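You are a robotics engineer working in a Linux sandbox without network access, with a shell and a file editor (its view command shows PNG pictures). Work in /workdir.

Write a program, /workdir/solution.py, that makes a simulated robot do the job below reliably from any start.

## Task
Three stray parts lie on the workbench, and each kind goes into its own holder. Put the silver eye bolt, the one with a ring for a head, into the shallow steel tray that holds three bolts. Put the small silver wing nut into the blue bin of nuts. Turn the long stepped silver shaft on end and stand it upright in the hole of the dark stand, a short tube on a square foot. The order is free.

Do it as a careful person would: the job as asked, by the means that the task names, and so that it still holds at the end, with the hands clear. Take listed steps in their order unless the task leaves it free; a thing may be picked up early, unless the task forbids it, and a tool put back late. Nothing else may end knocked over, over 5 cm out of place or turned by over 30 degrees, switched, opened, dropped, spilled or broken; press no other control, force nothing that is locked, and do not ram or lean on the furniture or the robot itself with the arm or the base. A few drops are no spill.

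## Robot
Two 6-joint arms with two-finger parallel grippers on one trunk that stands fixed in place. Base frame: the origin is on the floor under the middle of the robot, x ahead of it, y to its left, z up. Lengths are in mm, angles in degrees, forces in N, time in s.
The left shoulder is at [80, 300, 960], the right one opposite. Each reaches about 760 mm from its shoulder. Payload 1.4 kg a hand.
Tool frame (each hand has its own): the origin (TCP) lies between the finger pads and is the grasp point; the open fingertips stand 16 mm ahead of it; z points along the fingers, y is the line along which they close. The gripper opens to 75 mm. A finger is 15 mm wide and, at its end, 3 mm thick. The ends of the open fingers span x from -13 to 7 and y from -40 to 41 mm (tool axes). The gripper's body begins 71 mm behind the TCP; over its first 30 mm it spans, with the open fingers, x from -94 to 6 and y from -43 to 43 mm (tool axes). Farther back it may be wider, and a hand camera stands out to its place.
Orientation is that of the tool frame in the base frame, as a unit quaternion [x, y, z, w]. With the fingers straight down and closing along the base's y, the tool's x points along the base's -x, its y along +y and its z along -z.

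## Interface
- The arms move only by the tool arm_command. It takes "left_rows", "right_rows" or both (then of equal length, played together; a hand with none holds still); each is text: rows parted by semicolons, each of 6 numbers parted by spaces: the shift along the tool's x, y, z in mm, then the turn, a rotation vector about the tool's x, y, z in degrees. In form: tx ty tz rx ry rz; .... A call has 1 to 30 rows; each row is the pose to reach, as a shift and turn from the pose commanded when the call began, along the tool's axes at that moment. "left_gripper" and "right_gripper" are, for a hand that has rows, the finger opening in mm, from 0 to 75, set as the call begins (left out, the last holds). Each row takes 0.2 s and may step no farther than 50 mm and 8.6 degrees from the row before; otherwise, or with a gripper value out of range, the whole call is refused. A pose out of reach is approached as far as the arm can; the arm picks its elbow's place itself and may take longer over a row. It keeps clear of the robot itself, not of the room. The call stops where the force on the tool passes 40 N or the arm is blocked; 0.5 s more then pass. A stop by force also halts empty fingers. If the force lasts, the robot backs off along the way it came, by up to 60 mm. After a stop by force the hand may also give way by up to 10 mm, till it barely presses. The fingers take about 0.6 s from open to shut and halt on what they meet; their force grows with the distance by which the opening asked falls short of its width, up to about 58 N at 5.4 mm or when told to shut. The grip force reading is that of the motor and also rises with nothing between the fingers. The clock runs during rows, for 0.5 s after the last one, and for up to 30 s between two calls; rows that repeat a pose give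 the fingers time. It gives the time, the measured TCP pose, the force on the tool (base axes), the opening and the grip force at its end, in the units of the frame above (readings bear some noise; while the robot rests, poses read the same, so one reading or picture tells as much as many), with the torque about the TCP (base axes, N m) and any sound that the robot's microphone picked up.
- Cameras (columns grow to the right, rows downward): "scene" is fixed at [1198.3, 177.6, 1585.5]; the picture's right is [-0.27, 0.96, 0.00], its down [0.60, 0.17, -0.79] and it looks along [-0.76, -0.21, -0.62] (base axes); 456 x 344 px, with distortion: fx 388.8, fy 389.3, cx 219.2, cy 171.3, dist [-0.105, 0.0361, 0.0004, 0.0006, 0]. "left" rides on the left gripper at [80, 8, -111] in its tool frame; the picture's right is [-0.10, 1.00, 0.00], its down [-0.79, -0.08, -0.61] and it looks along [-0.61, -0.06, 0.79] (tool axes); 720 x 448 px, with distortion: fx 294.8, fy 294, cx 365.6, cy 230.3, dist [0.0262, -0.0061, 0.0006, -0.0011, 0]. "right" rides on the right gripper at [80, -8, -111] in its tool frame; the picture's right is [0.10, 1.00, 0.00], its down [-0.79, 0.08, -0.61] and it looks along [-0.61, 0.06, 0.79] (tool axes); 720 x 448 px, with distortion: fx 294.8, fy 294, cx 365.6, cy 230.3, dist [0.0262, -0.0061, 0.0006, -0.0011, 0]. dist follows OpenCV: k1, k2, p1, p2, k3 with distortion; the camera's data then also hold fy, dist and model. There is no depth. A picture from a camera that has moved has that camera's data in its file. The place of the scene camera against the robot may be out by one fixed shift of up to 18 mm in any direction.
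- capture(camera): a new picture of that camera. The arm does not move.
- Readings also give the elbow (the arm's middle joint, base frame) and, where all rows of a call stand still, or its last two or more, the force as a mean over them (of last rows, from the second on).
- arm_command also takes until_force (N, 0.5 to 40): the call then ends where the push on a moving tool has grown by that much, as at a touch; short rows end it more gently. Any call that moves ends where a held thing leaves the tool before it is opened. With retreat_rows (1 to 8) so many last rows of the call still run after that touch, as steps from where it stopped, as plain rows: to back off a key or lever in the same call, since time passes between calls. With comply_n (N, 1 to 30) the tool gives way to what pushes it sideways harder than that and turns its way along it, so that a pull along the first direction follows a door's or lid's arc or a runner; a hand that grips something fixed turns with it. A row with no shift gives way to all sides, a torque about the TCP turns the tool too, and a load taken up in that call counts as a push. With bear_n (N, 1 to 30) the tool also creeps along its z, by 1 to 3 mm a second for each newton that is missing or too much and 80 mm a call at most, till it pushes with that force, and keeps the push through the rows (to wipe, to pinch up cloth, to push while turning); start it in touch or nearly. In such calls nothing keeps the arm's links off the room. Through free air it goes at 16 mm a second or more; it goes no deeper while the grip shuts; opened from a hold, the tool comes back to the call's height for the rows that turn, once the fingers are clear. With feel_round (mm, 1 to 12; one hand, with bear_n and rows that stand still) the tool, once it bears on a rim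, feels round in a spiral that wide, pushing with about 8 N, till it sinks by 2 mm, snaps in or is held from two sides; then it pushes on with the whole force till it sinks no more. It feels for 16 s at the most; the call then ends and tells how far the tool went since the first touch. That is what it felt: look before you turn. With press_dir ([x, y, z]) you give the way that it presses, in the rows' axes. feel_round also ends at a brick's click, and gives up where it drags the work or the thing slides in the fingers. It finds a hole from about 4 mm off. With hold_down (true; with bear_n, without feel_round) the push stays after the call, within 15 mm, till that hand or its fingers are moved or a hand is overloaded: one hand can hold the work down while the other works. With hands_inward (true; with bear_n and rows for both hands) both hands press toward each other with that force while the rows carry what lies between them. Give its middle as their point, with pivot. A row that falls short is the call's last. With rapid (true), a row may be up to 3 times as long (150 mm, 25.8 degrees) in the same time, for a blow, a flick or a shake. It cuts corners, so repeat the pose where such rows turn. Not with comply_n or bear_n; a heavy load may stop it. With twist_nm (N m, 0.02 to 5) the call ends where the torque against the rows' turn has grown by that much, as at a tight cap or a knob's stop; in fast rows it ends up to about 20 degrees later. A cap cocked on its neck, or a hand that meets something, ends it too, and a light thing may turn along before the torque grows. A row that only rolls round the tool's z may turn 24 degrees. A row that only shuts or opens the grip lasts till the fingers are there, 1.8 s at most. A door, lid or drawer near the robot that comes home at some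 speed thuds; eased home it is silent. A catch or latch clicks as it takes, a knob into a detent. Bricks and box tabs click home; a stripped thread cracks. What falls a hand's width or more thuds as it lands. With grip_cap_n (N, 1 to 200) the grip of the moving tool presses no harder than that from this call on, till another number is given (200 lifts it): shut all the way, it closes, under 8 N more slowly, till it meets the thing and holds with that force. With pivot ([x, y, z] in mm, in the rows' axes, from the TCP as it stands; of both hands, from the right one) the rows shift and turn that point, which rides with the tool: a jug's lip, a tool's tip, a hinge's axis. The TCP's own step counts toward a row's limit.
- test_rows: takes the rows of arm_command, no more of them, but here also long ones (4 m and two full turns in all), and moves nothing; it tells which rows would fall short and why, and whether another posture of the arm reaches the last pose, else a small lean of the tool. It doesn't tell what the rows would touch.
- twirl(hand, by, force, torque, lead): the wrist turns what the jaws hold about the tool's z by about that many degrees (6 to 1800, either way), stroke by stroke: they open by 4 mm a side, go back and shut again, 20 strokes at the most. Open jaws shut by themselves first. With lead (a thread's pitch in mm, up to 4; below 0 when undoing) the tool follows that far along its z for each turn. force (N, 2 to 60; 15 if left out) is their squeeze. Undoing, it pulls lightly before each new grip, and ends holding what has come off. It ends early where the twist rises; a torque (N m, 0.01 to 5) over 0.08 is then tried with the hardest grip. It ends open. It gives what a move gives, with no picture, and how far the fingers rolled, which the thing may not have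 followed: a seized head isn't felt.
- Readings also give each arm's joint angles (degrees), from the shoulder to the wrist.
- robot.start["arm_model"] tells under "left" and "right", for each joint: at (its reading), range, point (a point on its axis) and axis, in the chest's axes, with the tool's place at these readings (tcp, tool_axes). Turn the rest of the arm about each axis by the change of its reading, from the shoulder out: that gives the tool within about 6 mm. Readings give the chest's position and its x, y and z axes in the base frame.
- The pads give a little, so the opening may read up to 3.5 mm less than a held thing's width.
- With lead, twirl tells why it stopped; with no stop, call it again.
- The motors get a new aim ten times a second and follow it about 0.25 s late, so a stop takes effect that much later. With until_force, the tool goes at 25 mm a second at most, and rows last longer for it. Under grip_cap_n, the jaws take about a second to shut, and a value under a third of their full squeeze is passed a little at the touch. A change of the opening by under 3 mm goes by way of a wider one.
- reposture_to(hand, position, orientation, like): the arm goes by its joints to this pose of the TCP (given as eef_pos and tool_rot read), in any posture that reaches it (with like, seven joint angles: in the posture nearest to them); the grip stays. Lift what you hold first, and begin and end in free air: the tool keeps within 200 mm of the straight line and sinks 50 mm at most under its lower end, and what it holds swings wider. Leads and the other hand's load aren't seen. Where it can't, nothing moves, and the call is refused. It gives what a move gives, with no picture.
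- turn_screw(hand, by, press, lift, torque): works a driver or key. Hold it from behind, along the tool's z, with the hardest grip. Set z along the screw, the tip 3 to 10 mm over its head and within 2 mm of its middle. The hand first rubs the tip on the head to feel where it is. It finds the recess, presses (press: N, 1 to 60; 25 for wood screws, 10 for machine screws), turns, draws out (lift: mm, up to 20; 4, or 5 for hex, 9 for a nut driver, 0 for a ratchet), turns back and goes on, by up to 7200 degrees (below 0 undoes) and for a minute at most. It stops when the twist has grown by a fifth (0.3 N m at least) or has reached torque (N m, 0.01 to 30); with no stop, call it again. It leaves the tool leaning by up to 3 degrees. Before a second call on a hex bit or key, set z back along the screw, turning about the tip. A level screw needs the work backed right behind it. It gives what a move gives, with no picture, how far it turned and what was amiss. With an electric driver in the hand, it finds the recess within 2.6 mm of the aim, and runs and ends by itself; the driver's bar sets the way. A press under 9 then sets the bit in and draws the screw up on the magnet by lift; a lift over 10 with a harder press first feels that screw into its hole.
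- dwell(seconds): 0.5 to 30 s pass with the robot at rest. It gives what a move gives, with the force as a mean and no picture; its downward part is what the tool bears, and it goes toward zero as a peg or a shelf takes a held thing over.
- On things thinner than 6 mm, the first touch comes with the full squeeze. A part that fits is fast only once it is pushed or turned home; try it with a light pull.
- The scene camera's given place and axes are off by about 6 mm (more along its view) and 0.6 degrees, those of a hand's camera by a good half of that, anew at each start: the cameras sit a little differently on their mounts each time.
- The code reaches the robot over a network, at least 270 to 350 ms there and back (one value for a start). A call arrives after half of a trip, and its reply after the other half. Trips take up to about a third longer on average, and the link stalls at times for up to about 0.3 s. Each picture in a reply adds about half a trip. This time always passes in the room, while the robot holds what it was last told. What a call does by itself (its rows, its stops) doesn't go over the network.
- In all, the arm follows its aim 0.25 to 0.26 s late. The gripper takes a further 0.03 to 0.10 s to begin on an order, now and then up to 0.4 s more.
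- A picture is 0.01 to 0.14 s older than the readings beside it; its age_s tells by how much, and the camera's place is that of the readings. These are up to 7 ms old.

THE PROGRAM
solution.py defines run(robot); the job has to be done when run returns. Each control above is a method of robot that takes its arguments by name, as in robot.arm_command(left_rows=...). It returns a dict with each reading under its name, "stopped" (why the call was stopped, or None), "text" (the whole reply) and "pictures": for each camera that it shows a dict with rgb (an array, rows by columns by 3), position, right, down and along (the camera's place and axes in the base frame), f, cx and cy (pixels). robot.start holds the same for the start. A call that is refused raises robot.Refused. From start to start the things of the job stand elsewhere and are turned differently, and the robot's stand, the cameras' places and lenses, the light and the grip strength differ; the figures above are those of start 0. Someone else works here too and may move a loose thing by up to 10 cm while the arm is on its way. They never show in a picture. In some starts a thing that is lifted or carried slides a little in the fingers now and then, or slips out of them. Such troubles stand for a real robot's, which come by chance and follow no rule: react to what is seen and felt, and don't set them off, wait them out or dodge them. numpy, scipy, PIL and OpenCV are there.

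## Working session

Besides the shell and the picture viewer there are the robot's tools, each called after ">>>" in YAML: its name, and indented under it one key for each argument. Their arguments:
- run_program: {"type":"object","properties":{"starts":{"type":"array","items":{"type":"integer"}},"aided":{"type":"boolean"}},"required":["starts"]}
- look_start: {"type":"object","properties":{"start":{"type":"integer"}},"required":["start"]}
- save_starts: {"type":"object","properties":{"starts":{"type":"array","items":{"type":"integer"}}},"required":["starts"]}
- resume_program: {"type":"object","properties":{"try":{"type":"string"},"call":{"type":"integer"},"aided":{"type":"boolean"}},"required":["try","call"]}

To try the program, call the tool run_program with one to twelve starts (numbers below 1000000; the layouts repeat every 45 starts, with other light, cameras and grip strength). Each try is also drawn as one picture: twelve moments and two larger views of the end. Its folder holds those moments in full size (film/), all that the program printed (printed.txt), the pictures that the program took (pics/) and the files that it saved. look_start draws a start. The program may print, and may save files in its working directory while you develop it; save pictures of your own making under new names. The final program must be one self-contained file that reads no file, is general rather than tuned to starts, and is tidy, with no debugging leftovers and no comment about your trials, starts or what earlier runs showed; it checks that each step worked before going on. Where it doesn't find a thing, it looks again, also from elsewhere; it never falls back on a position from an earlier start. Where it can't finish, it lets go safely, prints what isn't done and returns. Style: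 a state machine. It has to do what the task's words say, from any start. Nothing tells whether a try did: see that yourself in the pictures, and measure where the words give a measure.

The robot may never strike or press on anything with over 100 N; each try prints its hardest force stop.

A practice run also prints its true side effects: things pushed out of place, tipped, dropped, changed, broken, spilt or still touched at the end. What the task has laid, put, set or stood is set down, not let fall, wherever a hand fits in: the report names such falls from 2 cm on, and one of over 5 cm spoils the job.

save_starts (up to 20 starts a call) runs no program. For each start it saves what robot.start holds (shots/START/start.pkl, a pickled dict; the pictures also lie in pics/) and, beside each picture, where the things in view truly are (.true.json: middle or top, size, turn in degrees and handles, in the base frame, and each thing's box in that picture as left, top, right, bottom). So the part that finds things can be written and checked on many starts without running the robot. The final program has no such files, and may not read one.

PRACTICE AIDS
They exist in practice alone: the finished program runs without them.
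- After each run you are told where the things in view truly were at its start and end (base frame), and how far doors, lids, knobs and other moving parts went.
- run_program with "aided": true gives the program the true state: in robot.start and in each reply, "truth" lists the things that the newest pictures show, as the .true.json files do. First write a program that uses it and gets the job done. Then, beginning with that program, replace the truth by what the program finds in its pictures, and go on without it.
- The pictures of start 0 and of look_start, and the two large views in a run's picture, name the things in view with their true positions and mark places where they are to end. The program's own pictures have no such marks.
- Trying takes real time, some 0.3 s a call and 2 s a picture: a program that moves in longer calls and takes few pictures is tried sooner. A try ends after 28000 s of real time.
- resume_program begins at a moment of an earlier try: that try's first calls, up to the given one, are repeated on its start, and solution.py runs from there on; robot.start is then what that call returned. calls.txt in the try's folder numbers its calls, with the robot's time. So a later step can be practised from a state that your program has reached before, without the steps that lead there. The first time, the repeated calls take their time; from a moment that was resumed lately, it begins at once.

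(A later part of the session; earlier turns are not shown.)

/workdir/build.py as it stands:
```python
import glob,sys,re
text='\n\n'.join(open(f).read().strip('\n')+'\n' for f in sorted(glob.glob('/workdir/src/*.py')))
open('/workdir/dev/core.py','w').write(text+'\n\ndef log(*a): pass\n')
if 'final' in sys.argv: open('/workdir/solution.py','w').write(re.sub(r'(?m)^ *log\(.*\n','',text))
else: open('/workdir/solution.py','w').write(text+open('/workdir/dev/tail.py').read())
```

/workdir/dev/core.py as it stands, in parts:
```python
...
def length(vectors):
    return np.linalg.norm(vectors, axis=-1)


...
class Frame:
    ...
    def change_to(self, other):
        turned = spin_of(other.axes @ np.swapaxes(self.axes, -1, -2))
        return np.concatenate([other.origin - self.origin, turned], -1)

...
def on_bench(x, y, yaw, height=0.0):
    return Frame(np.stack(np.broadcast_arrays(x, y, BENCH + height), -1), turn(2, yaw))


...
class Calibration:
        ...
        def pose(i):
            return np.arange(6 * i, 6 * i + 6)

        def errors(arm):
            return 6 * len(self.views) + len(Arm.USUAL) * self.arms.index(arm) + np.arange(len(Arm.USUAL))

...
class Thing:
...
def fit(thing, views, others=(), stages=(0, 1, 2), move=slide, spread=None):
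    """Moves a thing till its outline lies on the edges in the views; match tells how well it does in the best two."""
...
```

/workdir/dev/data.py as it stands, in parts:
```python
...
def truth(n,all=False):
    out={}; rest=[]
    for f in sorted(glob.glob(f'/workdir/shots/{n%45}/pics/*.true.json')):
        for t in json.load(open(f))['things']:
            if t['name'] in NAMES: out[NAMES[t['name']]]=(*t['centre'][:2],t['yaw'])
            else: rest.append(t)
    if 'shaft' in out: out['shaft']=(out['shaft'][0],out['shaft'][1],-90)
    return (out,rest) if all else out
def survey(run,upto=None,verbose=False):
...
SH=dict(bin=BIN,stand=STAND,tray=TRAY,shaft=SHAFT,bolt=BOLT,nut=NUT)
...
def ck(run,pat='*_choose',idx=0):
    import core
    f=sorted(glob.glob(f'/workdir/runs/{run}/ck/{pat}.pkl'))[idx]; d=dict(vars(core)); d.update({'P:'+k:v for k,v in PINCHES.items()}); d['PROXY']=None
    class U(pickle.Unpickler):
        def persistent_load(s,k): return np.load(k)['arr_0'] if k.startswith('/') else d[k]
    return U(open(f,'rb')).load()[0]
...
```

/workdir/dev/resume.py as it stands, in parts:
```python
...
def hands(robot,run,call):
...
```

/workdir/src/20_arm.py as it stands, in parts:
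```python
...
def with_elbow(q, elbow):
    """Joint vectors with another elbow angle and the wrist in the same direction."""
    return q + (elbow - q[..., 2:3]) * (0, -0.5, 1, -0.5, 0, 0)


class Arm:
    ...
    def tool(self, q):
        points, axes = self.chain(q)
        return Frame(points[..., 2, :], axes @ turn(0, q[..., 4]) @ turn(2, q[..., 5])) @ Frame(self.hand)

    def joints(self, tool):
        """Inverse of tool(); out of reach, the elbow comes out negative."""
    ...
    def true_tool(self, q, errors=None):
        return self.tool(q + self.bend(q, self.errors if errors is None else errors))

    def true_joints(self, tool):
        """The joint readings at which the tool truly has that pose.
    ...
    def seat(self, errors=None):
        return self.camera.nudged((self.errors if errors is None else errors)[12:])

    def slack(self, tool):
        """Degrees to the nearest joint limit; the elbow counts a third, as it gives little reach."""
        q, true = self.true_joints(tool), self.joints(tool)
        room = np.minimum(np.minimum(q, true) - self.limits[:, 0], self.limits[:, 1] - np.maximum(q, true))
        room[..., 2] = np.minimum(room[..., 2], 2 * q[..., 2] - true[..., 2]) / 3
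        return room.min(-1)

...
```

```bash
cd /workdir && python build.py && cat > dev/cal.py <<'E'
from data import *
for run in sys.argv[1:]:
    run,upto=(run.split(':')+[None])[:2]; n=int(run.split('start')[1]); t0=time.time()
    cal,views=survey(run,int(upto) if upto else 31); t=truth(n); T={}; t1=time.time()
    for k in ('bin','stand','tray'): T[k]=fit(Thing(SH[k],on_bench(*t[k])),views[1:9])
    print(run,int(t1-t0),'s tied',sum(v.tied for v in views),*[T[k].pose.origin[:2]-t[k][:2] for k in T],[round(T[k].match,2) for k in T],'scene',cal.scene_given.change_to(cal.scene.camera))
    for arm in cal.arms:
        r=np.array([(arm.true_tool(v.q)@arm.seat()).change_to(v.camera) for v in cal.views if v.arm is arm])
        print('   ',arm.side[0],len(r),arm.errors[:12],'rms',np.sqrt((r**2).mean(0)).round(2).tolist(),flush=True)
E
(dev/py dev/cal.py 018_start17:100 018_start26:100 > /tmp/c1 & dev/py dev/cal.py 018_start3:100 018_start32:100 >/tmp/c2; wait); cat /tmp/c1 /tmp/c2
dev/py - <<'E'
from data import *
J=ck('018_start17','161_sight'); A=J.hands[0].arm
for pitch in (-6.7,-3,0,3,6.7):
  A.errors[3]=pitch; print(pitch)
  for lean in (92,160):
    e=np.array([0,8,14,20,25,30,35,40,45,50,55,60,80.]); q=with_elbow(np.tile([-17,75,0,lean-75,0,0.],(len(e),1)),e[:,None]); T=A.tool(q)
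    r=A.true_joints(T); print('  read',r[:,2],'\n  miss',length(A.true_tool(r).origin-T.origin),'\n  slack',A.slack(T))
q=np.random.uniform(20,70,(15000,6)); T=A.tool(q); t=time.time(); A.slack(T); print(time.time()-t); t=time.time(); A.joints(T); print(time.time()-t)
E
```

```text
018_start17 51 s tied 16 [-2.6  3.7] [-3.8  2. ] [-3.8  1.6] [0.49, 0.44, 0.42] scene [-2.4  3.2 -9.3 -0.3 -0.1  0.7]
    l 7 [-0.5 -0.4 -0.6 -5.9 -0.3  1.1  0.6  0.1  0.1 -0.5  1.  -0.3] rms [0.36, 1.37, 1.31, 0.13, 0.18, 0.15]
    r 9 [-0.1 -0.5 -0.4  0.8 -1.5  3.1  0.6  0.2  0.2 -2.5  4.  -1.3] rms [0.34, 0.7, 0.44, 0.12, 0.07, 0.1]
018_start26 40 s tied 14 [-2.1 -1.1] [-0.8 -2.4] [-0.6 -2.8] [0.51, 0.48, 0.43] scene [  2.4   1.3 -13.9   0.7   0.3   0.5]
    l 10 [ 0.4 -0.6 -0.2  3.6  1.5  0.7  0.6  0.2  0.1  0.6 -2.2 -0.6] rms [0.3, 1.37, 0.86, 0.16, 0.07, 0.16]
    r 4 [ 0.2 -0.7 -0.4  0.8  1.4 -0.1  0.6  0.2  0.2 -1.5  0.5 -1.2] rms [0.39, 0.54, 0.25, 0.17, 0.03, 0.13]
018_start3 48 s tied 15 [-2.6  0.4] [-1.9 -0.2] [-3.9 -1. ] [0.53, 0.49, 0.42] scene [  0.6 -10.8  -8.2   0.   -0.1   0.2]
    l 9 [-0.3 -0.8 -0.5 -3.7 -0.8 -0.1  0.5  0.3  0.3 -0.3  0.3 -0.5] rms [0.24, 1.01, 0.25, 0.08, 0.1, 0.15]
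    r 6 [ 0.1 -0.6 -0.3 -4.5 -0.4  4.6  0.6  0.2  0.2  0.5  1.2 -1.5] rms [0.46, 0.98, 0.43, 0.11, 0.11, 0.11]
018_start32 45 s tied 16 [-2.3  2.2] [-3.9  2.6] [-4.4  2.9] [0.48, 0.44, 0.46] scene [  4.3  -6.2 -17.2   0.4  -0.1   0.3]
    l 8 [-1.2 -0.7 -0.5 -6.1 -2.1 -0.3  0.5  0.1  0.1 -1.5  2.2 -0.1] rms [0.54, 0.8, 0.82, 0.13, 0.1, 0.12]
    r 8 [ 0.3 -0.8 -0.4  4.   0.4 -2.8  0.7  0.2  0.2 -1.5  2.   0.3] rms [0.36, 0.47, 0.31, 0.13, 0.09, 0.14]
-6.7
  read [-20.9 -16.5 -12.7  -8.3  -5.8  -2.4   1.7   6.9  13.6  28.7  38.8  46.2  70.5] 
  miss [45.3 46.2 48.3 50.2 42.3  5.7  7.6 26.6 11.9  0.3  0.   0.   0. ] 
  slack [-13.9 -13.7 -13.1 -12.2 -12.2 -11.6 -10.5  -8.8  -6.    2.4   7.5  10.8  20.3]
  read [-19.3 -14.8 -11.   -6.5  -4.2  -1.1   3.    8.1  15.2  30.   39.3  46.4  70.6] 
  miss [40.2 40.5 39.7 30.5 16.6  6.5  1.1 14.5  5.5  0.3  0.   0.   0. ] 
  slack [-12.8 -12.6 -12.  -11.  -11.2 -10.7  -9.7  -7.9  -4.9   3.3   7.9  11.   20.4]
-3
  read [-13.8  -9.2  -4.9   0.5   5.   13.1  24.6  31.7  37.9  43.8  49.5  55.   76.2] 
  miss [17.5 15.1  8.5  6.1  0.7  0.3  0.   0.   0.   0.   0.   0.   0. ] 
  slack [-9.2 -8.8 -7.9 -6.3 -5.  -1.3  4.7  7.8 10.3 12.5 14.6 16.6 24.2]
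  read [-12.6  -8.   -3.5   2.3   7.   13.1  25.3  32.   38.1  43.9  49.6  55.   76.3] 
  miss [14.5 10.8  2.8  2.8  0.6  1.8  0.   0.   0.   0.   0.   0.   0. ] 
  slack [-8.4 -8.  -7.  -5.1 -3.7 -1.3  5.2  8.  10.4 12.6 14.7 16.7 24.2]
0
  read [ 2.8  8.9 14.7 20.5 25.5 30.4 35.4 40.3 45.3 50.3 55.3 60.3 80.2] 
  miss [0.2 0.  0.  0.  0.  0.  0.  0.  0.  0.  0.  0.  0. ] 
  slack [ 0.   2.7  4.7  6.7  8.3 10.  11.7 13.3 15.  16.7 18.3 20.  26.7]
  read [ 2.7  8.8 14.6 20.5 25.5 30.4 35.4 40.4 45.3 50.3 55.3 60.3 80.3] 
  miss [0.2 0.  0.  0.  0.  0.  0.  0.  0.  0.  0.  0.  0. ] 
  slack [ 0.   2.7  4.7  6.7  8.3 10.  11.7 13.3 15.  16.7 18.3 20.  26.7]
3
  read [15.6 20.7 24.9 29.4 33.4 37.6 41.9 46.3 50.8 55.3 60.  64.7 83.8] 
  miss [0. 0. 0. 0. 0. 0. 0. 0. 0. 0. 0. 0. 0.] 
  slack [ 0.   2.7  4.7  6.7  8.3 10.  11.7 13.3 15.  16.7 18.3 20.  25.8]
  read [14.5 20.1 24.5 29.2 33.2 37.4 41.8 46.2 50.7 55.3 60.  64.7 83.8] 
  miss [0.1 0.  0.  0.  0.  0.  0.  0.  0.  0.  0.  0.  0. ] 
  slack [ 0.   2.7  4.7  6.7  8.3 10.  11.7 13.3 15.  16.7 18.3 20.  25.8]
6.7
  read [23.9 28.5 32.3 36.4 40.1 43.9 47.8 51.9 56.1 60.4 64.8 69.2 87.6] 
  miss [0. 0. 0. 0. 0. 0. 0. 0. 0. 0. 0. 0. 0.] 
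  slack [ 0.   2.7  4.7  6.7  8.3 10.  11.7 13.3 15.  16.7 18.3 20.  24.5]
  read [23.1 28.  32.  36.2 39.9 43.7 47.7 51.8 56.  60.3 64.7 69.2 87.6] 
  miss [0.1 0.1 0.  0.  0.  0.  0.  0.  0.  0.  0.  0.  0. ] 
  slack [ 0.   2.7  4.7  6.7  8.3 10.  11.7 13.3 15.  16.7 18.3 20.  24.5]
0.26172304153442383
0.007031679153442383
```

```bash
cd /workdir && wc -l src/*.py dev/tail.py && cat src/00_head.py src/10_geometry.py src/20_arm.py
```

```text
    20 src/00_head.py
    87 src/10_geometry.py
   155 src/20_arm.py
   149 src/25_shapes.py
   250 src/30_views.py
   252 src/40_things.py
   316 src/50_plan.py
   152 src/60_motion.py
   109 src/65_world.py
   583 src/70_job.py
    49 dev/tail.py
  2122 total
"""Puts an eye bolt into its tray, a wing nut into its bin and a shaft into its stand.

Every picture is registered on the grain of the bench top. That gives the true place of its
camera and, picture by picture, calibrates the arms. Things are found by fitting their shapes to
the pictures, moves are planned against those shapes, and a state machine (class Job) leads each
part from the search to the final check. Lengths are in mm and angles in degrees.
"""
import copy
from dataclasses import dataclass, replace
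from functools import cached_property, lru_cache

import cv2
import numpy as np
from scipy.optimize import least_squares
from scipy.spatial.transform import Rotation

BENCH = 860.0
AREA = (440, 900, -480, 480)
UP = np.array([0.0, 0.0, 1.0])
SIDES = ("left", "right")
# ---------------------------------------------------------------- geometry

def turn(axis, degrees):
    """Rotation matrices about coordinate axis 0, 1 or 2."""
    angle = np.radians(np.asarray(degrees, float))
    matrix = np.zeros(angle.shape + (3, 3))
    i, j = (axis + 1) % 3, (axis + 2) % 3
    matrix[..., axis, axis] = 1
    matrix[..., i, i] = matrix[..., j, j] = np.cos(angle)
    matrix[..., j, i] = np.sin(angle)
    matrix[..., i, j] = -np.sin(angle)
    return matrix


def spin(vector):
    return Rotation.from_rotvec(vector, degrees=True).as_matrix()


def spin_of(matrix):
    return Rotation.from_matrix(matrix).as_rotvec(degrees=True)


def length(vectors):
    return np.linalg.norm(vectors, axis=-1)


def table(*columns):
    """All combinations of the given values, one array for each column."""
    return [grid.ravel().astype(float) for grid in np.meshgrid(*columns, indexing="ij")]


def blur(image, sigma):
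    return cv2.GaussianBlur(image, (0, 0), sigma)


class Frame:
    """One rigid placement, or an array of them."""

    def __init__(self, origin=(0, 0, 0), axes=np.eye(3)):
        origin, axes = np.asarray(origin, float), np.asarray(axes, float)
        shape = np.broadcast_shapes(origin.shape[:-1], axes.shape[:-2])
        self.origin = np.broadcast_to(origin, shape + (3,))
        self.axes = np.broadcast_to(axes, shape + (3, 3))

    def __matmul__(self, other):
        return Frame(self.origin + (self.axes @ other.origin[..., None])[..., 0], self.axes @ other.axes)

    def __getitem__(self, index):
        return Frame(self.origin[index], self.axes[index])

    def inverse(self):
        axes = np.swapaxes(self.axes, -1, -2)
        return Frame(-(axes @ self.origin[..., None])[..., 0], axes)

    def place(self, points):
        return self.origin[..., None, :] + points @ np.swapaxes(self.axes, -1, -2)

    def shifted(self, shift):
        return Frame(self.origin + shift, self.axes)

    def nudged(self, change):
        """Shifted by change[:3] and turned about its own origin by change[3:], in base axes."""
        return Frame(self.origin + change[..., :3], spin(change[..., 3:]) @ self.axes)

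    def change_to(self, other):
        turned = spin_of(other.axes @ np.swapaxes(self.axes, -1, -2))
        return np.concatenate([other.origin - self.origin, turned], -1)

    @property
    def yaw(self):
        return np.degrees(np.arctan2(self.axes[..., 1, 0], self.axes[..., 0, 0]))


def on_bench(x, y, yaw, height=0.0):
    return Frame(np.stack(np.broadcast_arrays(x, y, BENCH + height), -1), turn(2, yaw))


def evolve(cost, tries, spread, rounds, keep=12, brood=25):
    """Minimises cost by varying the best of the tries less and less; gives the best and its cost."""
    random = np.random.default_rng(len(tries))
    costs = cost(tries)
    for shrink in 0.65 ** np.arange(rounds):
        best = np.argsort(costs)[:keep]
        young = np.repeat(tries[best], brood, 0)
        young = young + random.standard_normal(young.shape) * spread * shrink * random.uniform(0.2, 1.2, (len(young), 1))
        tries, costs = np.vstack([tries[best], young]), np.r_[costs[best], cost(young)]
    return tries[costs.argmin()], costs.min()
# ---------------------------------------------------------------- arm model

OPEN = 75.0
FINGER_DEPTHS = (1.5, 7, 14, 23, 34, 46, 60, 72)


def hand_balls():
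    """The hand as balls in the tool's frame: x, y, z, radius, and the share of the opening in y."""
    balls = []
    for depth in FINGER_DEPTHS:
        radius = 1.5 + depth / 8
        back = np.interp(depth, (0, 66, 76), (-8, -62, -94)) + radius
        for x in np.linspace(5.5 - radius, back, 2 + int((-radius - back) / max(9, 2 * radius))):
            balls += [(x, side * radius, 16 - depth, radius, side / 2) for side in (1, -1)]
    balls += [(1, side * (depth / 4 - 2), 16 - depth, 5, side / 2) for depth in range(36, 77, 8) for side in (1, -1)]
    balls += [(x, y, -86, 16, 0) for x in (-83, -57, -31, -5) for y in (-31, 0, 31)]
    balls += [(-44, 0, z, 31, 0) for z in (-118, -145, -175)]
    balls += [(x, 0, -121, 7, 0) for x in range(0, 75, 12)]
    return np.array(balls)


def with_elbow(q, elbow):
    """Joint vectors with another elbow angle and the wrist in the same direction."""
    return q + (elbow - q[..., 2:3]) * (0, -0.5, 1, -0.5, 0, 0)


class Arm:
    """Kinematics of one arm and the errors between its readings and its true pose.

    Joint vectors hold azimuth, shoulder, elbow, wrist pitch, wrist side and roll. The errors are
    six joint offsets, three sags under gravity, the tool's shift in the start pose and the camera's seat.
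    """

    USUAL = np.r_[0, -0.6, -0.25, 0, 0, 0, 0.6, 0.25, 0.2, 0, 0, -0.7, np.zeros(6)]
    SPREAD = np.r_[0.5, 0.5, 0.5, 3, 2, 2.5, 0.25, 0.2, 0.15, 2.5, 2.5, 2, 3.5, 3.5, 3.5, 0.3, 0.3, 0.3]
    LEVER, DAMPING = 240, 11
    HAND = hand_balls()

    def __init__(self, start, side):
        model = start["arm_model"][side]
        chest = np.array(start["chest position"])
        point = np.array(model["point"]) + chest
        tool = Frame(model["tcp"] + chest, spin(spin_of(np.array(model["tool_axes"]).T)))
        roll_axis = np.array(model["axis"][6])
        wrist = point[6] + roll_axis * ((point[5] - point[6]) @ roll_axis)
        self.side = side
        self.base = np.array([point[0, 0], point[0, 1], point[1, 2]])
        self.offset = length(point[1] - self.base)
        self.links = length([point[3] - point[1], point[4] - point[3], wrist - point[4]])
        self.hand = tool.axes.T @ (tool.origin - wrist)
        used = [0, 1, 3, 4, 5, 6]
        self.limits = np.array(model["range"])[used]
        self.limits[1:5] += (self.joints(tool) - np.array(model["at"])[used])[1:5, None]
        self.limits[2, 0] = 0
        self.camera = self.read(start).inverse() @ camera_frame(start["pictures"][side])
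        self.home = self.joints(self.read(start))
        self.errors = self.USUAL.copy()
        self.fingertips = None

    def read(self, reply):
        return Frame(reply[self.side + "_eef_pos"], Rotation.from_quat(reply[self.side + "_tool_rot"]).as_matrix())

    def chain(self, q):
        """Elbow, pitch joint and wrist as points, and the axes of the wrist's first link."""
        lean = np.cumsum(q[..., 1:4], -1)
        out = self.offset + np.cumsum(np.sin(np.radians(lean)) * self.links, -1)
        up = np.cumsum(np.cos(np.radians(lean)) * self.links, -1)
        azimuth = np.radians(q[..., :1])
        points = self.base + np.stack([out * np.cos(azimuth), out * np.sin(azimuth), up], -1)
        return points, turn(2, q[..., 0]) @ turn(1, lean[..., 2])

    def tool(self, q):
        points, axes = self.chain(q)
        return Frame(points[..., 2, :], axes @ turn(0, q[..., 4]) @ turn(2, q[..., 5])) @ Frame(self.hand)

    def joints(self, tool):
        """Inverse of tool(); out of reach, the elbow comes out negative."""
        wrist = tool.origin - tool.axes @ self.hand - self.base
        azimuth = np.arctan2(wrist[..., 1], wrist[..., 0])
        local = turn(2, -np.degrees(azimuth)) @ tool.axes
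        lean = np.arctan2(local[..., 0, 2], local[..., 2, 2]) % (2 * np.pi)
        side = -np.arcsin(np.clip(local[..., 1, 2], -1, 1))
        roll = np.arctan2(local[..., 1, 0], local[..., 1, 1])
        upper, fore, last = self.links
        out = length(wrist[..., :2]) - self.offset - last * np.sin(lean)
        up = wrist[..., 2] - last * np.cos(lean)
        cosine = (out ** 2 + up ** 2 - upper ** 2 - fore ** 2) / (2 * upper * fore)
        elbow = np.arccos(np.clip(cosine, -1, 1)) - np.sqrt(2 * np.maximum(cosine - 1, 0))
        shoulder = np.arctan2(out, up) - np.arctan2(fore * np.sin(elbow), upper + fore * np.cos(elbow))
        return np.degrees(np.stack([azimuth, shoulder, elbow, lean - shoulder - elbow, side, roll], -1))

    def jacobian(self, q):
        """For each joint: how it shifts and turns the tool, the turn counted as a shift at the end of a lever."""
        points, axes = self.chain(q)
        tool, across = self.tool(q), axes[..., 1]
        shoulder = self.base + self.offset * np.cross(across, UP)
        pivots = np.stack([self.base + 0 * across, shoulder, *np.moveaxis(points, -2, 0), points[..., 2, :]], -2)
        turns = np.stack([UP + 0 * across, across, across, across, axes[..., 0], tool.axes[..., 2]], -2)
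        return np.concatenate([np.cross(turns, tool.origin[..., None, :] - pivots), self.LEVER * turns], -1)

    @staticmethod
    def offsets(q, errors):
        lever = np.sin(np.radians(np.cumsum(q[..., 1:4], -1)))
        moment = lever @ np.array([[0.6, 0, 0], [0.5, 1, 0], [0.15, 0.3, 1]])
        offsets = np.zeros(np.shape(q)) + errors[:6]
        offsets[..., 1:4] += moment * errors[6:9]
        return offsets

    def bend(self, q, errors):
        """Degrees by which the joints differ from their readings: their offsets, and a fixed shift of the tool."""
        read, bent = self.tool(np.array([self.home, self.home + self.offsets(self.home, errors)])).origin
        jacobian = self.jacobian(q)
        normal = jacobian @ np.swapaxes(jacobian, -1, -2) + self.DAMPING ** 2 * np.eye(6)
        shift = np.linalg.solve(normal, jacobian[..., :3] @ (errors[9:12] + read - bent)[:, None])[..., 0]
        return self.offsets(q, errors) + np.degrees(shift)

    def true_tool(self, q, errors=None):
        return self.tool(q + self.bend(q, self.errors if errors is None else errors))

    def true_joints(self, tool):
        """The joint readings at which the tool truly has that pose.

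        As the arm straightens, the elbow's bend grows so that its product with the reading stays about the same.
        """
        q = true = self.joints(tool)
        elbow = true[..., 2:3]
        for _ in range(3):
            q = with_elbow(q, np.maximum(q[..., 2:3], np.maximum(elbow / 2, 10)))
            bend = self.bend(q, self.errors)
            square = elbow * abs(elbow) - 4 * (bend * q)[..., 2:3]
            q = with_elbow(true - bend, (elbow + np.sign(square) * np.sqrt(abs(square))) / 2)
        return q

    def seat(self, errors=None):
        return self.camera.nudged((self.errors if errors is None else errors)[12:])

    def slack(self, tool):
        """Degrees to the nearest joint limit; the elbow counts a third, as it gives little reach."""
        q, true = self.true_joints(tool), self.joints(tool)
        room = np.minimum(np.minimum(q, true) - self.limits[:, 0], self.limits[:, 1] - np.maximum(q, true))
        room[..., 2] = np.minimum(room[..., 2], 2 * q[..., 2] - true[..., 2]) / 3
        return room.min(-1)

    def balls(self, tool, opening, held=None):
        """The hand, its camera, the arm and what it holds at these true poses, as middles and radii of balls."""
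        joints, axes = self.chain(self.joints(tool))
        hand = self.HAND[:, :3] + np.outer(self.HAND[:, 4], (0, opening, 0))
        camera = self.camera.origin + (7, 0, -9)
        motors = Frame(joints[..., 2, :], axes).place(np.array([(-68.0, 0, -4), (-45, 0, -50), (0, 0, -74)]))
        share = np.linspace(0, 1, 7)[:, None]
        shoulder = np.broadcast_to(self.base, joints[..., :1, :].shape)
        links = [joints[..., :1, :] * (1 - share) + end * share for end in (joints[..., 1:2, :], shoulder)]
        load, load_radii = (np.zeros((0, 3)), []) if held is None else held.balls
        middles = np.concatenate([tool.place(np.vstack([hand, camera, load])), motors, *links], -2)
        return middles, np.r_[self.HAND[:, 3], 17, load_radii, 38, 30, 40, np.full(14, 38)]
```

```bash
cd /workdir && cat src/50_plan.py
```

```text
# ---------------------------------------------------------------- planning

@dataclass(eq=False)
class Pinch:
    """How a thing may be gripped across the x axis of a site on it, and which grips suit its job best.

    A choice of grip holds the place along that axis, heading, tilt, bank and how far the tool stays back.
    """
    opening: float
    widths: tuple
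    along: tuple
    bite: float
    askew: float
    bank: float = 0.0
    back: float = 0.0
    ideals: tuple = ((8, 0, 28, 0, 0), (8, 180, 28, 0, 0))
    site: Frame = Frame()
    risk: float = 0.0

    @property
    def ranges(self):
        return [self.along, (-90, 270), (-35, 50), (-self.bank, self.bank), (0, self.back)]

    @property
    def loose(self):
        return self.widths[1] + 6


PINCHES = {
    "eye bolt": Pinch(40, (4, 10), (5, 16), 12, 30),
    "wing nut": Pinch(44, (7, 16), (0, 0), 9, 32),
    "shaft": Pinch(46, (23, 38), (-8, 3), 1, 2, 10, 7, (
        (2, 180, -8, 0, 0), (2, 180, -8, -3, 0), (-2, 180, -3, -2, 4), (-8, 180, 6, -2, 7), (-8, 180, -1, -2, 7)))}
SHIFT_PINCHES = {
    "eye bolt": [PINCHES["eye bolt"], Pinch(24, (4, 10), (0, 30), 12, 15, 25, risk=3)],
    "wing nut": [PINCHES["wing nut"], Pinch(24, (7, 16), (0, 0), 9, 12, 25, risk=3),
                 Pinch(56, (30, 43), (0, 0), 9, 8, site=Frame(axes=turn(2, 90)), risk=3)],
    "shaft": [PINCHES["shaft"], Pinch(42, (21, 28), (58, 80), 2, 3, 15)],
    "bin": [Pinch(44, (1, 8), (-half, half), 6, 3, 3, site=Frame((x, y, 113), turn(2, yaw)))
            for x, y, yaw, half in ((0, 114, 0, 48), (72, 0, 90, 85), (-72, 0, 90, 85))]}
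HOLDERS = {"eye bolt": "tray", "wing nut": "bin", "shaft": "stand"}
GRIP, REST = np.s_[..., :5], np.s_[..., 5:]
HOLE_BOTTOM, HOLE_DEPTH, HOLE_PLAY = 8.0, 40.0, 2.6
MOST_SLIDE, MOST_LEAN = 17.0, 9.0
SOUND, HOPELESS = 8.0, 40.0


def attitude(heading, tilt, bank=0.0):
    """Axes of a tool that points down, tilted towards a heading and banked about it."""
    return turn(2, heading) @ turn(0, bank) @ turn(1, 180 - tilt)


def lowest_tip(tools, opening):
    tips = np.array([(x, side * (opening / 2 + 2), 16) for x in (-8, 5.5) for side in (1, -1)])
    return tools.place(tips)[..., 2].min(-1)


def raised(frames, heights):
    return frames.shifted(np.multiply.outer(heights, UP))


def shortfall(value, wanted, unit):
    return (np.maximum(wanted - value, 0) / unit) ** 2


def upright(stand, heading, height, lean=0.0):
    """Poses of the shaft with its round end at a height over the bottom of the stand's hole, leant to the heading."""
    hole = Frame(stand.pose.origin, turn(2, heading) @ turn(1, 90 + lean))
    return raised(hole, HOLE_BOTTOM + height) @ SHAFT_FOOT.inverse()


def seating(choice):
    """Heading, the way left to slide and lean of the shaft when it is let go; the more it leans, the less deep it gets."""
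    lean = np.clip(choice[..., 2], 0, MOST_LEAN)
    rest = np.maximum(np.clip(choice[..., 1], 0, MOST_SLIDE), HOLE_DEPTH - HOLE_PLAY / np.radians(lean + 0.01))
    return choice[..., 0], rest, lean


def grip_poses(thing, pinch, choice):
    """Tool poses for choices of grip, the thing as it then lies in the tool, and the cost of each."""
    along, heading, tilt, bank, back = np.moveaxis(choice, -1, 0)
    along, bank, back = np.clip(along, *pinch.along), np.clip(bank, -pinch.bank, pinch.bank), np.clip(back, 0, pinch.back)
    straight = np.round(heading / 180) * 180
    middle = np.stack(np.broadcast_arrays(along, *thing.shape.centre[1:]), -1)
    tools = [thing.pose @ pinch.site @ Frame(middle, attitude(angle, tilt, bank)) @ Frame(np.multiply.outer(-pinch.bite - back, UP))
             for angle in (heading, straight)]
    rise = np.maximum(thing.pose.origin[..., 2] - lowest_tip(tools[0], pinch.opening), 0)
    cost = ((heading - straight) / pinch.askew) ** 4 + (tilt / 42) ** 4 + (rise / 4) ** 2 + (bank / 15) ** 2 + (back / 8) ** 2
    return raised(tools[0], rise), Thing(thing.shape, raised(tools[1], rise).inverse() @ thing.pose), cost + pinch.risk


class Planner:
    """Rates and chooses the poses and paths of one arm among the things and the other arm.

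    Paths and viewpoints also keep above a floor: the bench, or the top of things whose place is not known.
    """

    def __init__(self, arm, things, other_arm, floor=BENCH):
        self.arm, self.other_arm, self.floor = arm, other_arm, floor
        self.obstacles = [Thing(replace(thing.shape, solids=thing.shape.solids[1:]), thing.pose)
                          if thing.shape in CONTENTS else thing for thing in things]
        self.random = np.random.default_rng(0)

    def gaps(self, middles, radii):
        """Distances of balls from the nearest thing, as far as they are small."""
        low = middles[..., 2] - radii < BENCH + 240
        points = middles[low]
        nearest = np.full(len(points), 80.0)
        for thing in self.obstacles:
            near = np.flatnonzero(abs(points[:, 0] - thing.pose.origin[0]) < thing.shape.reach + 45)
            near = near[abs(points[near, 1] - thing.pose.origin[1]) < thing.shape.reach + 45]
            nearest[near] = np.minimum(nearest[near], thing.distance(points[near]))
        gaps = np.full(low.shape, 80.0)
        gaps[low] = nearest
        return gaps - radii

    def strain(self, tools):
        return shortfall(self.arm.slack(tools), 7, 2.2)

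    def cost(self, tools, opening, loads=()):
        """Cost of working poses, with loads given as balls, for nearness to things and to the joints' limits."""
        cost = self.strain(tools)
        fair = cost < 12
        middles, radii = self.arm.balls(tools[fair], opening)
        gaps = [np.minimum(self.gaps(middles, radii), middles[..., 2] - BENCH - radii + 14 * (radii < 5))]
        gaps = np.concatenate(gaps + [self.gaps(places[fair], sizes) for places, sizes in loads], -1)
        crowding = shortfall(gaps, 11, 4) + 3 * np.maximum(3 - gaps, 0)
        cost[fair] += np.minimum((crowding ** 3).sum(-1) ** (1 / 3), 100)
        return cost + 100 * ~fair

    def clearance(self, tools, opening, held):
        """Least distance of the arm and its load from the things, the floor and the other arm."""
        middles, radii = self.arm.balls(tools, opening, held)
        floor = np.where(middles[..., 0] + radii > AREA[0], self.floor, BENCH)
        gaps = np.minimum(self.gaps(middles, radii), middles[..., 2] - floor - radii).min(-1)
        stout, (others, sizes) = (radii > 10) | (radii < 2), self.other_arm
        for other, size in zip(others[(sizes > 10) | (sizes < 2)], sizes[(sizes > 10) | (sizes < 2)]):
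            gaps = np.minimum(gaps, (length(middles[..., stout, :] - other) - radii[stout]).min(-1) - size - 15)
        return gaps

    def scatter(self, ranges, count):
        low, high = np.array(ranges, float).T
        return self.random.uniform(low, high, (count, len(low))), (high - low) / 9

    def taking(self, part, pinch, choice):
        tools, held, cost = grip_poses(part, pinch, choice)
        tips = Arm.HAND[Arm.HAND[:, 3] < 3]
        widths = np.linspace(pinch.widths[0], pinch.opening, 3, endpoint=False)
        closing = [(tools.place(tips[:, :3] + np.outer(tips[:, 4], (0, width, 0))), tips[:, 3]) for width in widths]
        return tools, held, cost + self.cost(tools, pinch.opening, closing)

    def laying(self, held, box, choice):
        """Tool poses that lay a held part into a box, for choices of x, y, heading, tilt, bank and fall."""
        shape, opening = held.shape, PINCHES[held.shape.name].loose
        x, y = np.clip(choice[:, :2], 15 - box.shape.floor[:2], box.shape.floor[:2] - 15).T
        heading, tilt, bank, fall = choice[:, 2:].T
        floor = box.pose.origin[2] + box.shape.floor[2]
        tools = Frame(box.pose.place(np.c_[x, y, x * 0]), attitude(heading, tilt, bank))
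        tools = tools.shifted(tools.origin - held.at(tools).centre)
        middles, radii = held.at(tools).balls
        lowest = np.minimum(lowest_tip(tools, opening) + 2, (middles[..., 2] - radii).min(-1))
        tools = raised(tools, floor + np.maximum(fall, 0) - lowest)
        part = held.at(tools)
        drop = part.centre[:, 2] - floor - shape.centre[2]
        flat = Frame(part.centre - np.outer(drop, UP), turn(2, part.pose.yaw)) @ Frame(-np.array(shape.centre))
        cost = shortfall(-drop, 0, 14) + (bank / 45) ** 2
        return tools, cost + self.cost(tools, opening, [part.balls, Thing(shape, flat).balls])

    def standing(self, held, stand, choice):
        """Tool poses that stand the held shaft in its hole, for choices of seating."""
        heading, rest, lean = seating(choice)
        tools = upright(stand, heading, rest, lean) @ held.pose.inverse()
        hover = raised(tools, HOLE_DEPTH + 10 - rest)
        return tools, self.cost(tools, PINCHES["shaft"].opening) + self.strain(hover) + rest / 8 + lean / 3 + (lean / 5) ** 2

    def placing(self, held, holder, choice):
        """Tool poses that put a held part into its holder, and their cost."""
        return (self.standing if holder.shape is STAND else self.laying)(held, holder, choice)

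    def place_choices(self, holder):
        if holder.shape is STAND:
            return self.scatter([(0, 360), (-10, MOST_SLIDE), (-MOST_LEAN, MOST_LEAN + 2)], 6000)
        x, y = holder.shape.floor[:2] - 15
        return self.scatter([(-x, x), (-y, y), (-130, 130), (-25, 60), (-40, 40), (-20, 40)], 15000)

    def place(self, held, holder, near=None):
        """The best choice for putting a held part into its holder, anywhere or near a given one, and its cost."""
        tries, spread = self.place_choices(holder)
        if near is not None:
            tries, spread = near + self.random.standard_normal((300, len(near))) * spread / 6, spread / 4
        return evolve(lambda choice: self.placing(held, holder, choice)[1], tries, spread, 9, 20, 20)

    def grips(self, thing, pinch):
        """A hundred promising choices of grip, the best first, their spread and their least cost."""
        tries, spread = self.scatter(pinch.ranges, 4000)
        tries[:, 1] = np.round(tries[:, 1] / 180) * 180 + self.random.normal(0, pinch.askew, len(tries))
        spread[1] = pinch.askew / 2
        costs = self.taking(thing, pinch, tries)[2]
        return tries[np.argsort(costs)[:100]], spread, costs.min()

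    def ideals(self, part, holder):
        """The ideal grips on a part, each with the cost of putting the part so held into its holder."""
        pinch = PINCHES[part.shape.name]
        grips = np.array(pinch.ideals, float)
        return [(grip, self.place(grip_poses(part, pinch, grip)[1], holder)[1]) for grip in grips]

    def job(self, part, holder):
        """The best choices of grip and of place for bringing a part to its holder, and their cost."""
        pinch = PINCHES[part.shape.name]

        def whole(choice):
            held, cost = self.taking(part, pinch, choice[GRIP])[1:]
            torque = part.shape.weight * (choice[:, 0] - part.shape.centre[0])
            return cost + (torque / 60) ** 2 + self.placing(held, holder, choice[REST])[1]

        grips, grip_spread, least = self.grips(part, pinch)
        if least > HOPELESS:
            return None, np.inf
        places, spread = self.place_choices(holder)
        which = np.arange(len(places)) % len(grips)
        held, costs = self.taking(part, pinch, grips)[1:]
        costs = costs[which] + self.placing(Thing(part.shape, held.pose[which]), holder, places)[1]
        tries = np.c_[grips[which], places][np.argsort(costs)[:40]]
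        return evolve(whole, tries, np.r_[grip_spread, spread], 11, 30, 20)

    def shift(self, part, pinch, taker, ideals, bench):
        """The best choices of grip and of x, y and yaw for moving a part to where the taker grips it well."""
        dragged, final = part.shape is SHAFT, PINCHES[part.shape.name]
        least_rest = min(rest for grip, rest in ideals)
        ideals = [(grip, rest - least_rest) for grip, rest in ideals if rest < least_rest + 4]

        def whole(choice):
            held, cost = self.taking(part, pinch, choice[GRIP])[1:]
            there = Thing(part.shape, slide(part.pose, choice[REST]))
            cost += self.cost(there.pose @ held.pose.inverse(), pinch.opening, [there.balls])
            cost += np.min([taker.taking(there, final, np.tile(grip, (len(choice), 1)))[2] + rest for grip, rest in ideals], 0)
            middles, radii = there.balls
            margin = (bench.margin(middles) - radii).min(-1)
            cost += shortfall(margin, 25, 8) + shortfall(margin, 8, 0.5)
            for share in (0.25, 0.5, 0.75) if dragged else ():
                passing = Thing(part.shape, slide(part.pose, choice[REST] * share))
                cost += shortfall(self.gaps(*passing.balls).min(-1), 0, 1)
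            return cost + length(choice[REST] * (1, 1, 2)) / (40 if dragged else 200)

        grips, grip_spread, least = self.grips(part, pinch)
        if least > HOPELESS:
            return None, np.inf
        most = np.array((90, 120, 50) if dragged else (150, 220, 90))
        moves, spread = self.scatter(np.c_[-most, most], 2000)
        moves *= self.random.uniform(0.2, 1, (len(moves), 1))
        tries = np.c_[grips[np.arange(len(moves)) % len(grips)], moves]
        return evolve(whole, tries, np.r_[grip_spread, spread], 9, 15, 20)

    def draw(self, box, pinch, move):
        """The best choice of grip for sliding a box by x, y and yaw, and its cost."""
        there = Thing(box.shape, slide(box.pose, move))

        def whole(choice):
            tools, held, cost = self.taking(box, pinch, choice)
            middles, radii = self.arm.balls(tools, pinch.opening)
            cost += shortfall((box.distance(middles) - radii).min(-1), 10, 3)
            return cost + self.cost(there.pose @ held.pose.inverse(), pinch.opening)

        choice, cost = evolve(whole, *self.grips(box, pinch)[:2], 8)
        return np.r_[choice, move], cost + shortfall(self.gaps(*there.balls).min(), 5, 2)

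    def way_out(self, tool, opening, held, height):
        """Tool poses from a working pose up by a height, along the roomiest of several ways."""
        back, lean = table((0, 0.4, 0.8), (0, 0.06, 0.12, 0.2))
        steps = np.linspace(0, height, 9)[:, None, None]
        outward = (tool.origin - self.arm.base) * (1, 1, 0)
        way = UP + np.outer(back, tool.axes[:, 2] * (1, 1, 0)) / min(tool.axes[2, 2], -0.5)
        swing = steps * np.outer(lean, np.cross(outward / length(outward), UP))
        tools = Frame(tool.origin + steps * way, spin(swing.reshape(-1, 3)).reshape(9, -1, 3, 3) @ tool.axes)
        cost = self.cost(tools, opening, [] if held is None else [held.at(tools).balls]).mean(0) + lean + 0.2 * abs(back - 0.4)
        return tools[:, cost.argmin()]

    def route(self, start, end, opening, held):
        """Corners of a path between two joint vectors, lifted at the shoulder as far as is needed."""
        lifts = np.stack(table(*[(0, 4, 9, 15, 22, 30)] * 2), -1)
        corners = np.tile([start, start, end, end], (len(lifts), 1, 1))
        corners[:, 1:3, 1] -= lifts
        q = np.concatenate([np.linspace(corners[:, i], corners[:, i + 1], count)[1:] for i, count in enumerate((4, 20, 4))])
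        gaps = self.clearance(self.arm.true_tool(q), opening, held)[:-1]
        cost = shortfall(gaps, 35, 8).mean(0) + shortfall(gaps.min(0), 15, 3) + lifts.sum(-1) / 20
        return corners[cost.argmin(), 1:]

    def viewpoint(self, points, distance, slope, earlier):
        """A tool pose whose camera sees the points from about that far and steep, unlike earlier views; its cost."""
        middle = points.mean(0)

        def cameras(choice):
            bearing, steep, far, roll, up, side = choice.T
            sight = turn(2, bearing) @ turn(1, 90 + steep)
            aside = turn(2, roll) @ turn(0, -np.clip(up, 12, 26)) @ turn(1, np.clip(side, -25, 25))
            return Frame(middle - sight[..., 2] * far[:, None], sight @ aside)

        def cost(choice):
            camera = cameras(choice)
            tools = camera @ self.arm.seat().inverse()
            cost = self.strain(tools) + ((choice[:, 1] - slope) / 25) ** 2 + ((choice[:, 2] - distance) / 80) ** 2
            sight = (camera.origin - middle) / abs(choice[:, 2:3])
            for view in earlier:
                cost += 5 * np.exp(4 * (sight @ (view.camera.origin - middle) / length(view.camera.origin - middle) - 1))
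            fair = np.argsort(cost)[:400]
            eyes = camera.origin[fair, None]
            hidden = np.any([thing.hides(points + 0 * eyes, eyes) for thing in self.obstacles], 0).mean(-1)
            others, sizes = self.other_arm
            beside = length(np.cross(others - middle, sight[fair, None])) - sizes
            hidden += np.any((beside < 10) & (sight[fair] @ (others - middle).T > 45), -1)
            cost[fair] += 15 * hidden + shortfall(self.clearance(tools[fair], OPEN, None), 35, 6) - 1000
            return cost + 1000

        tries, spread = self.scatter([(-130, 130), (10, 88), (distance - 50, distance + 150), (-180, 180), (12, 26), (-25, 25)], 8000)
        choice, least = evolve(cost, tries, spread / 2, 4, 8, 20)
        return cameras(choice[None])[0] @ self.arm.seat().inverse(), least
```

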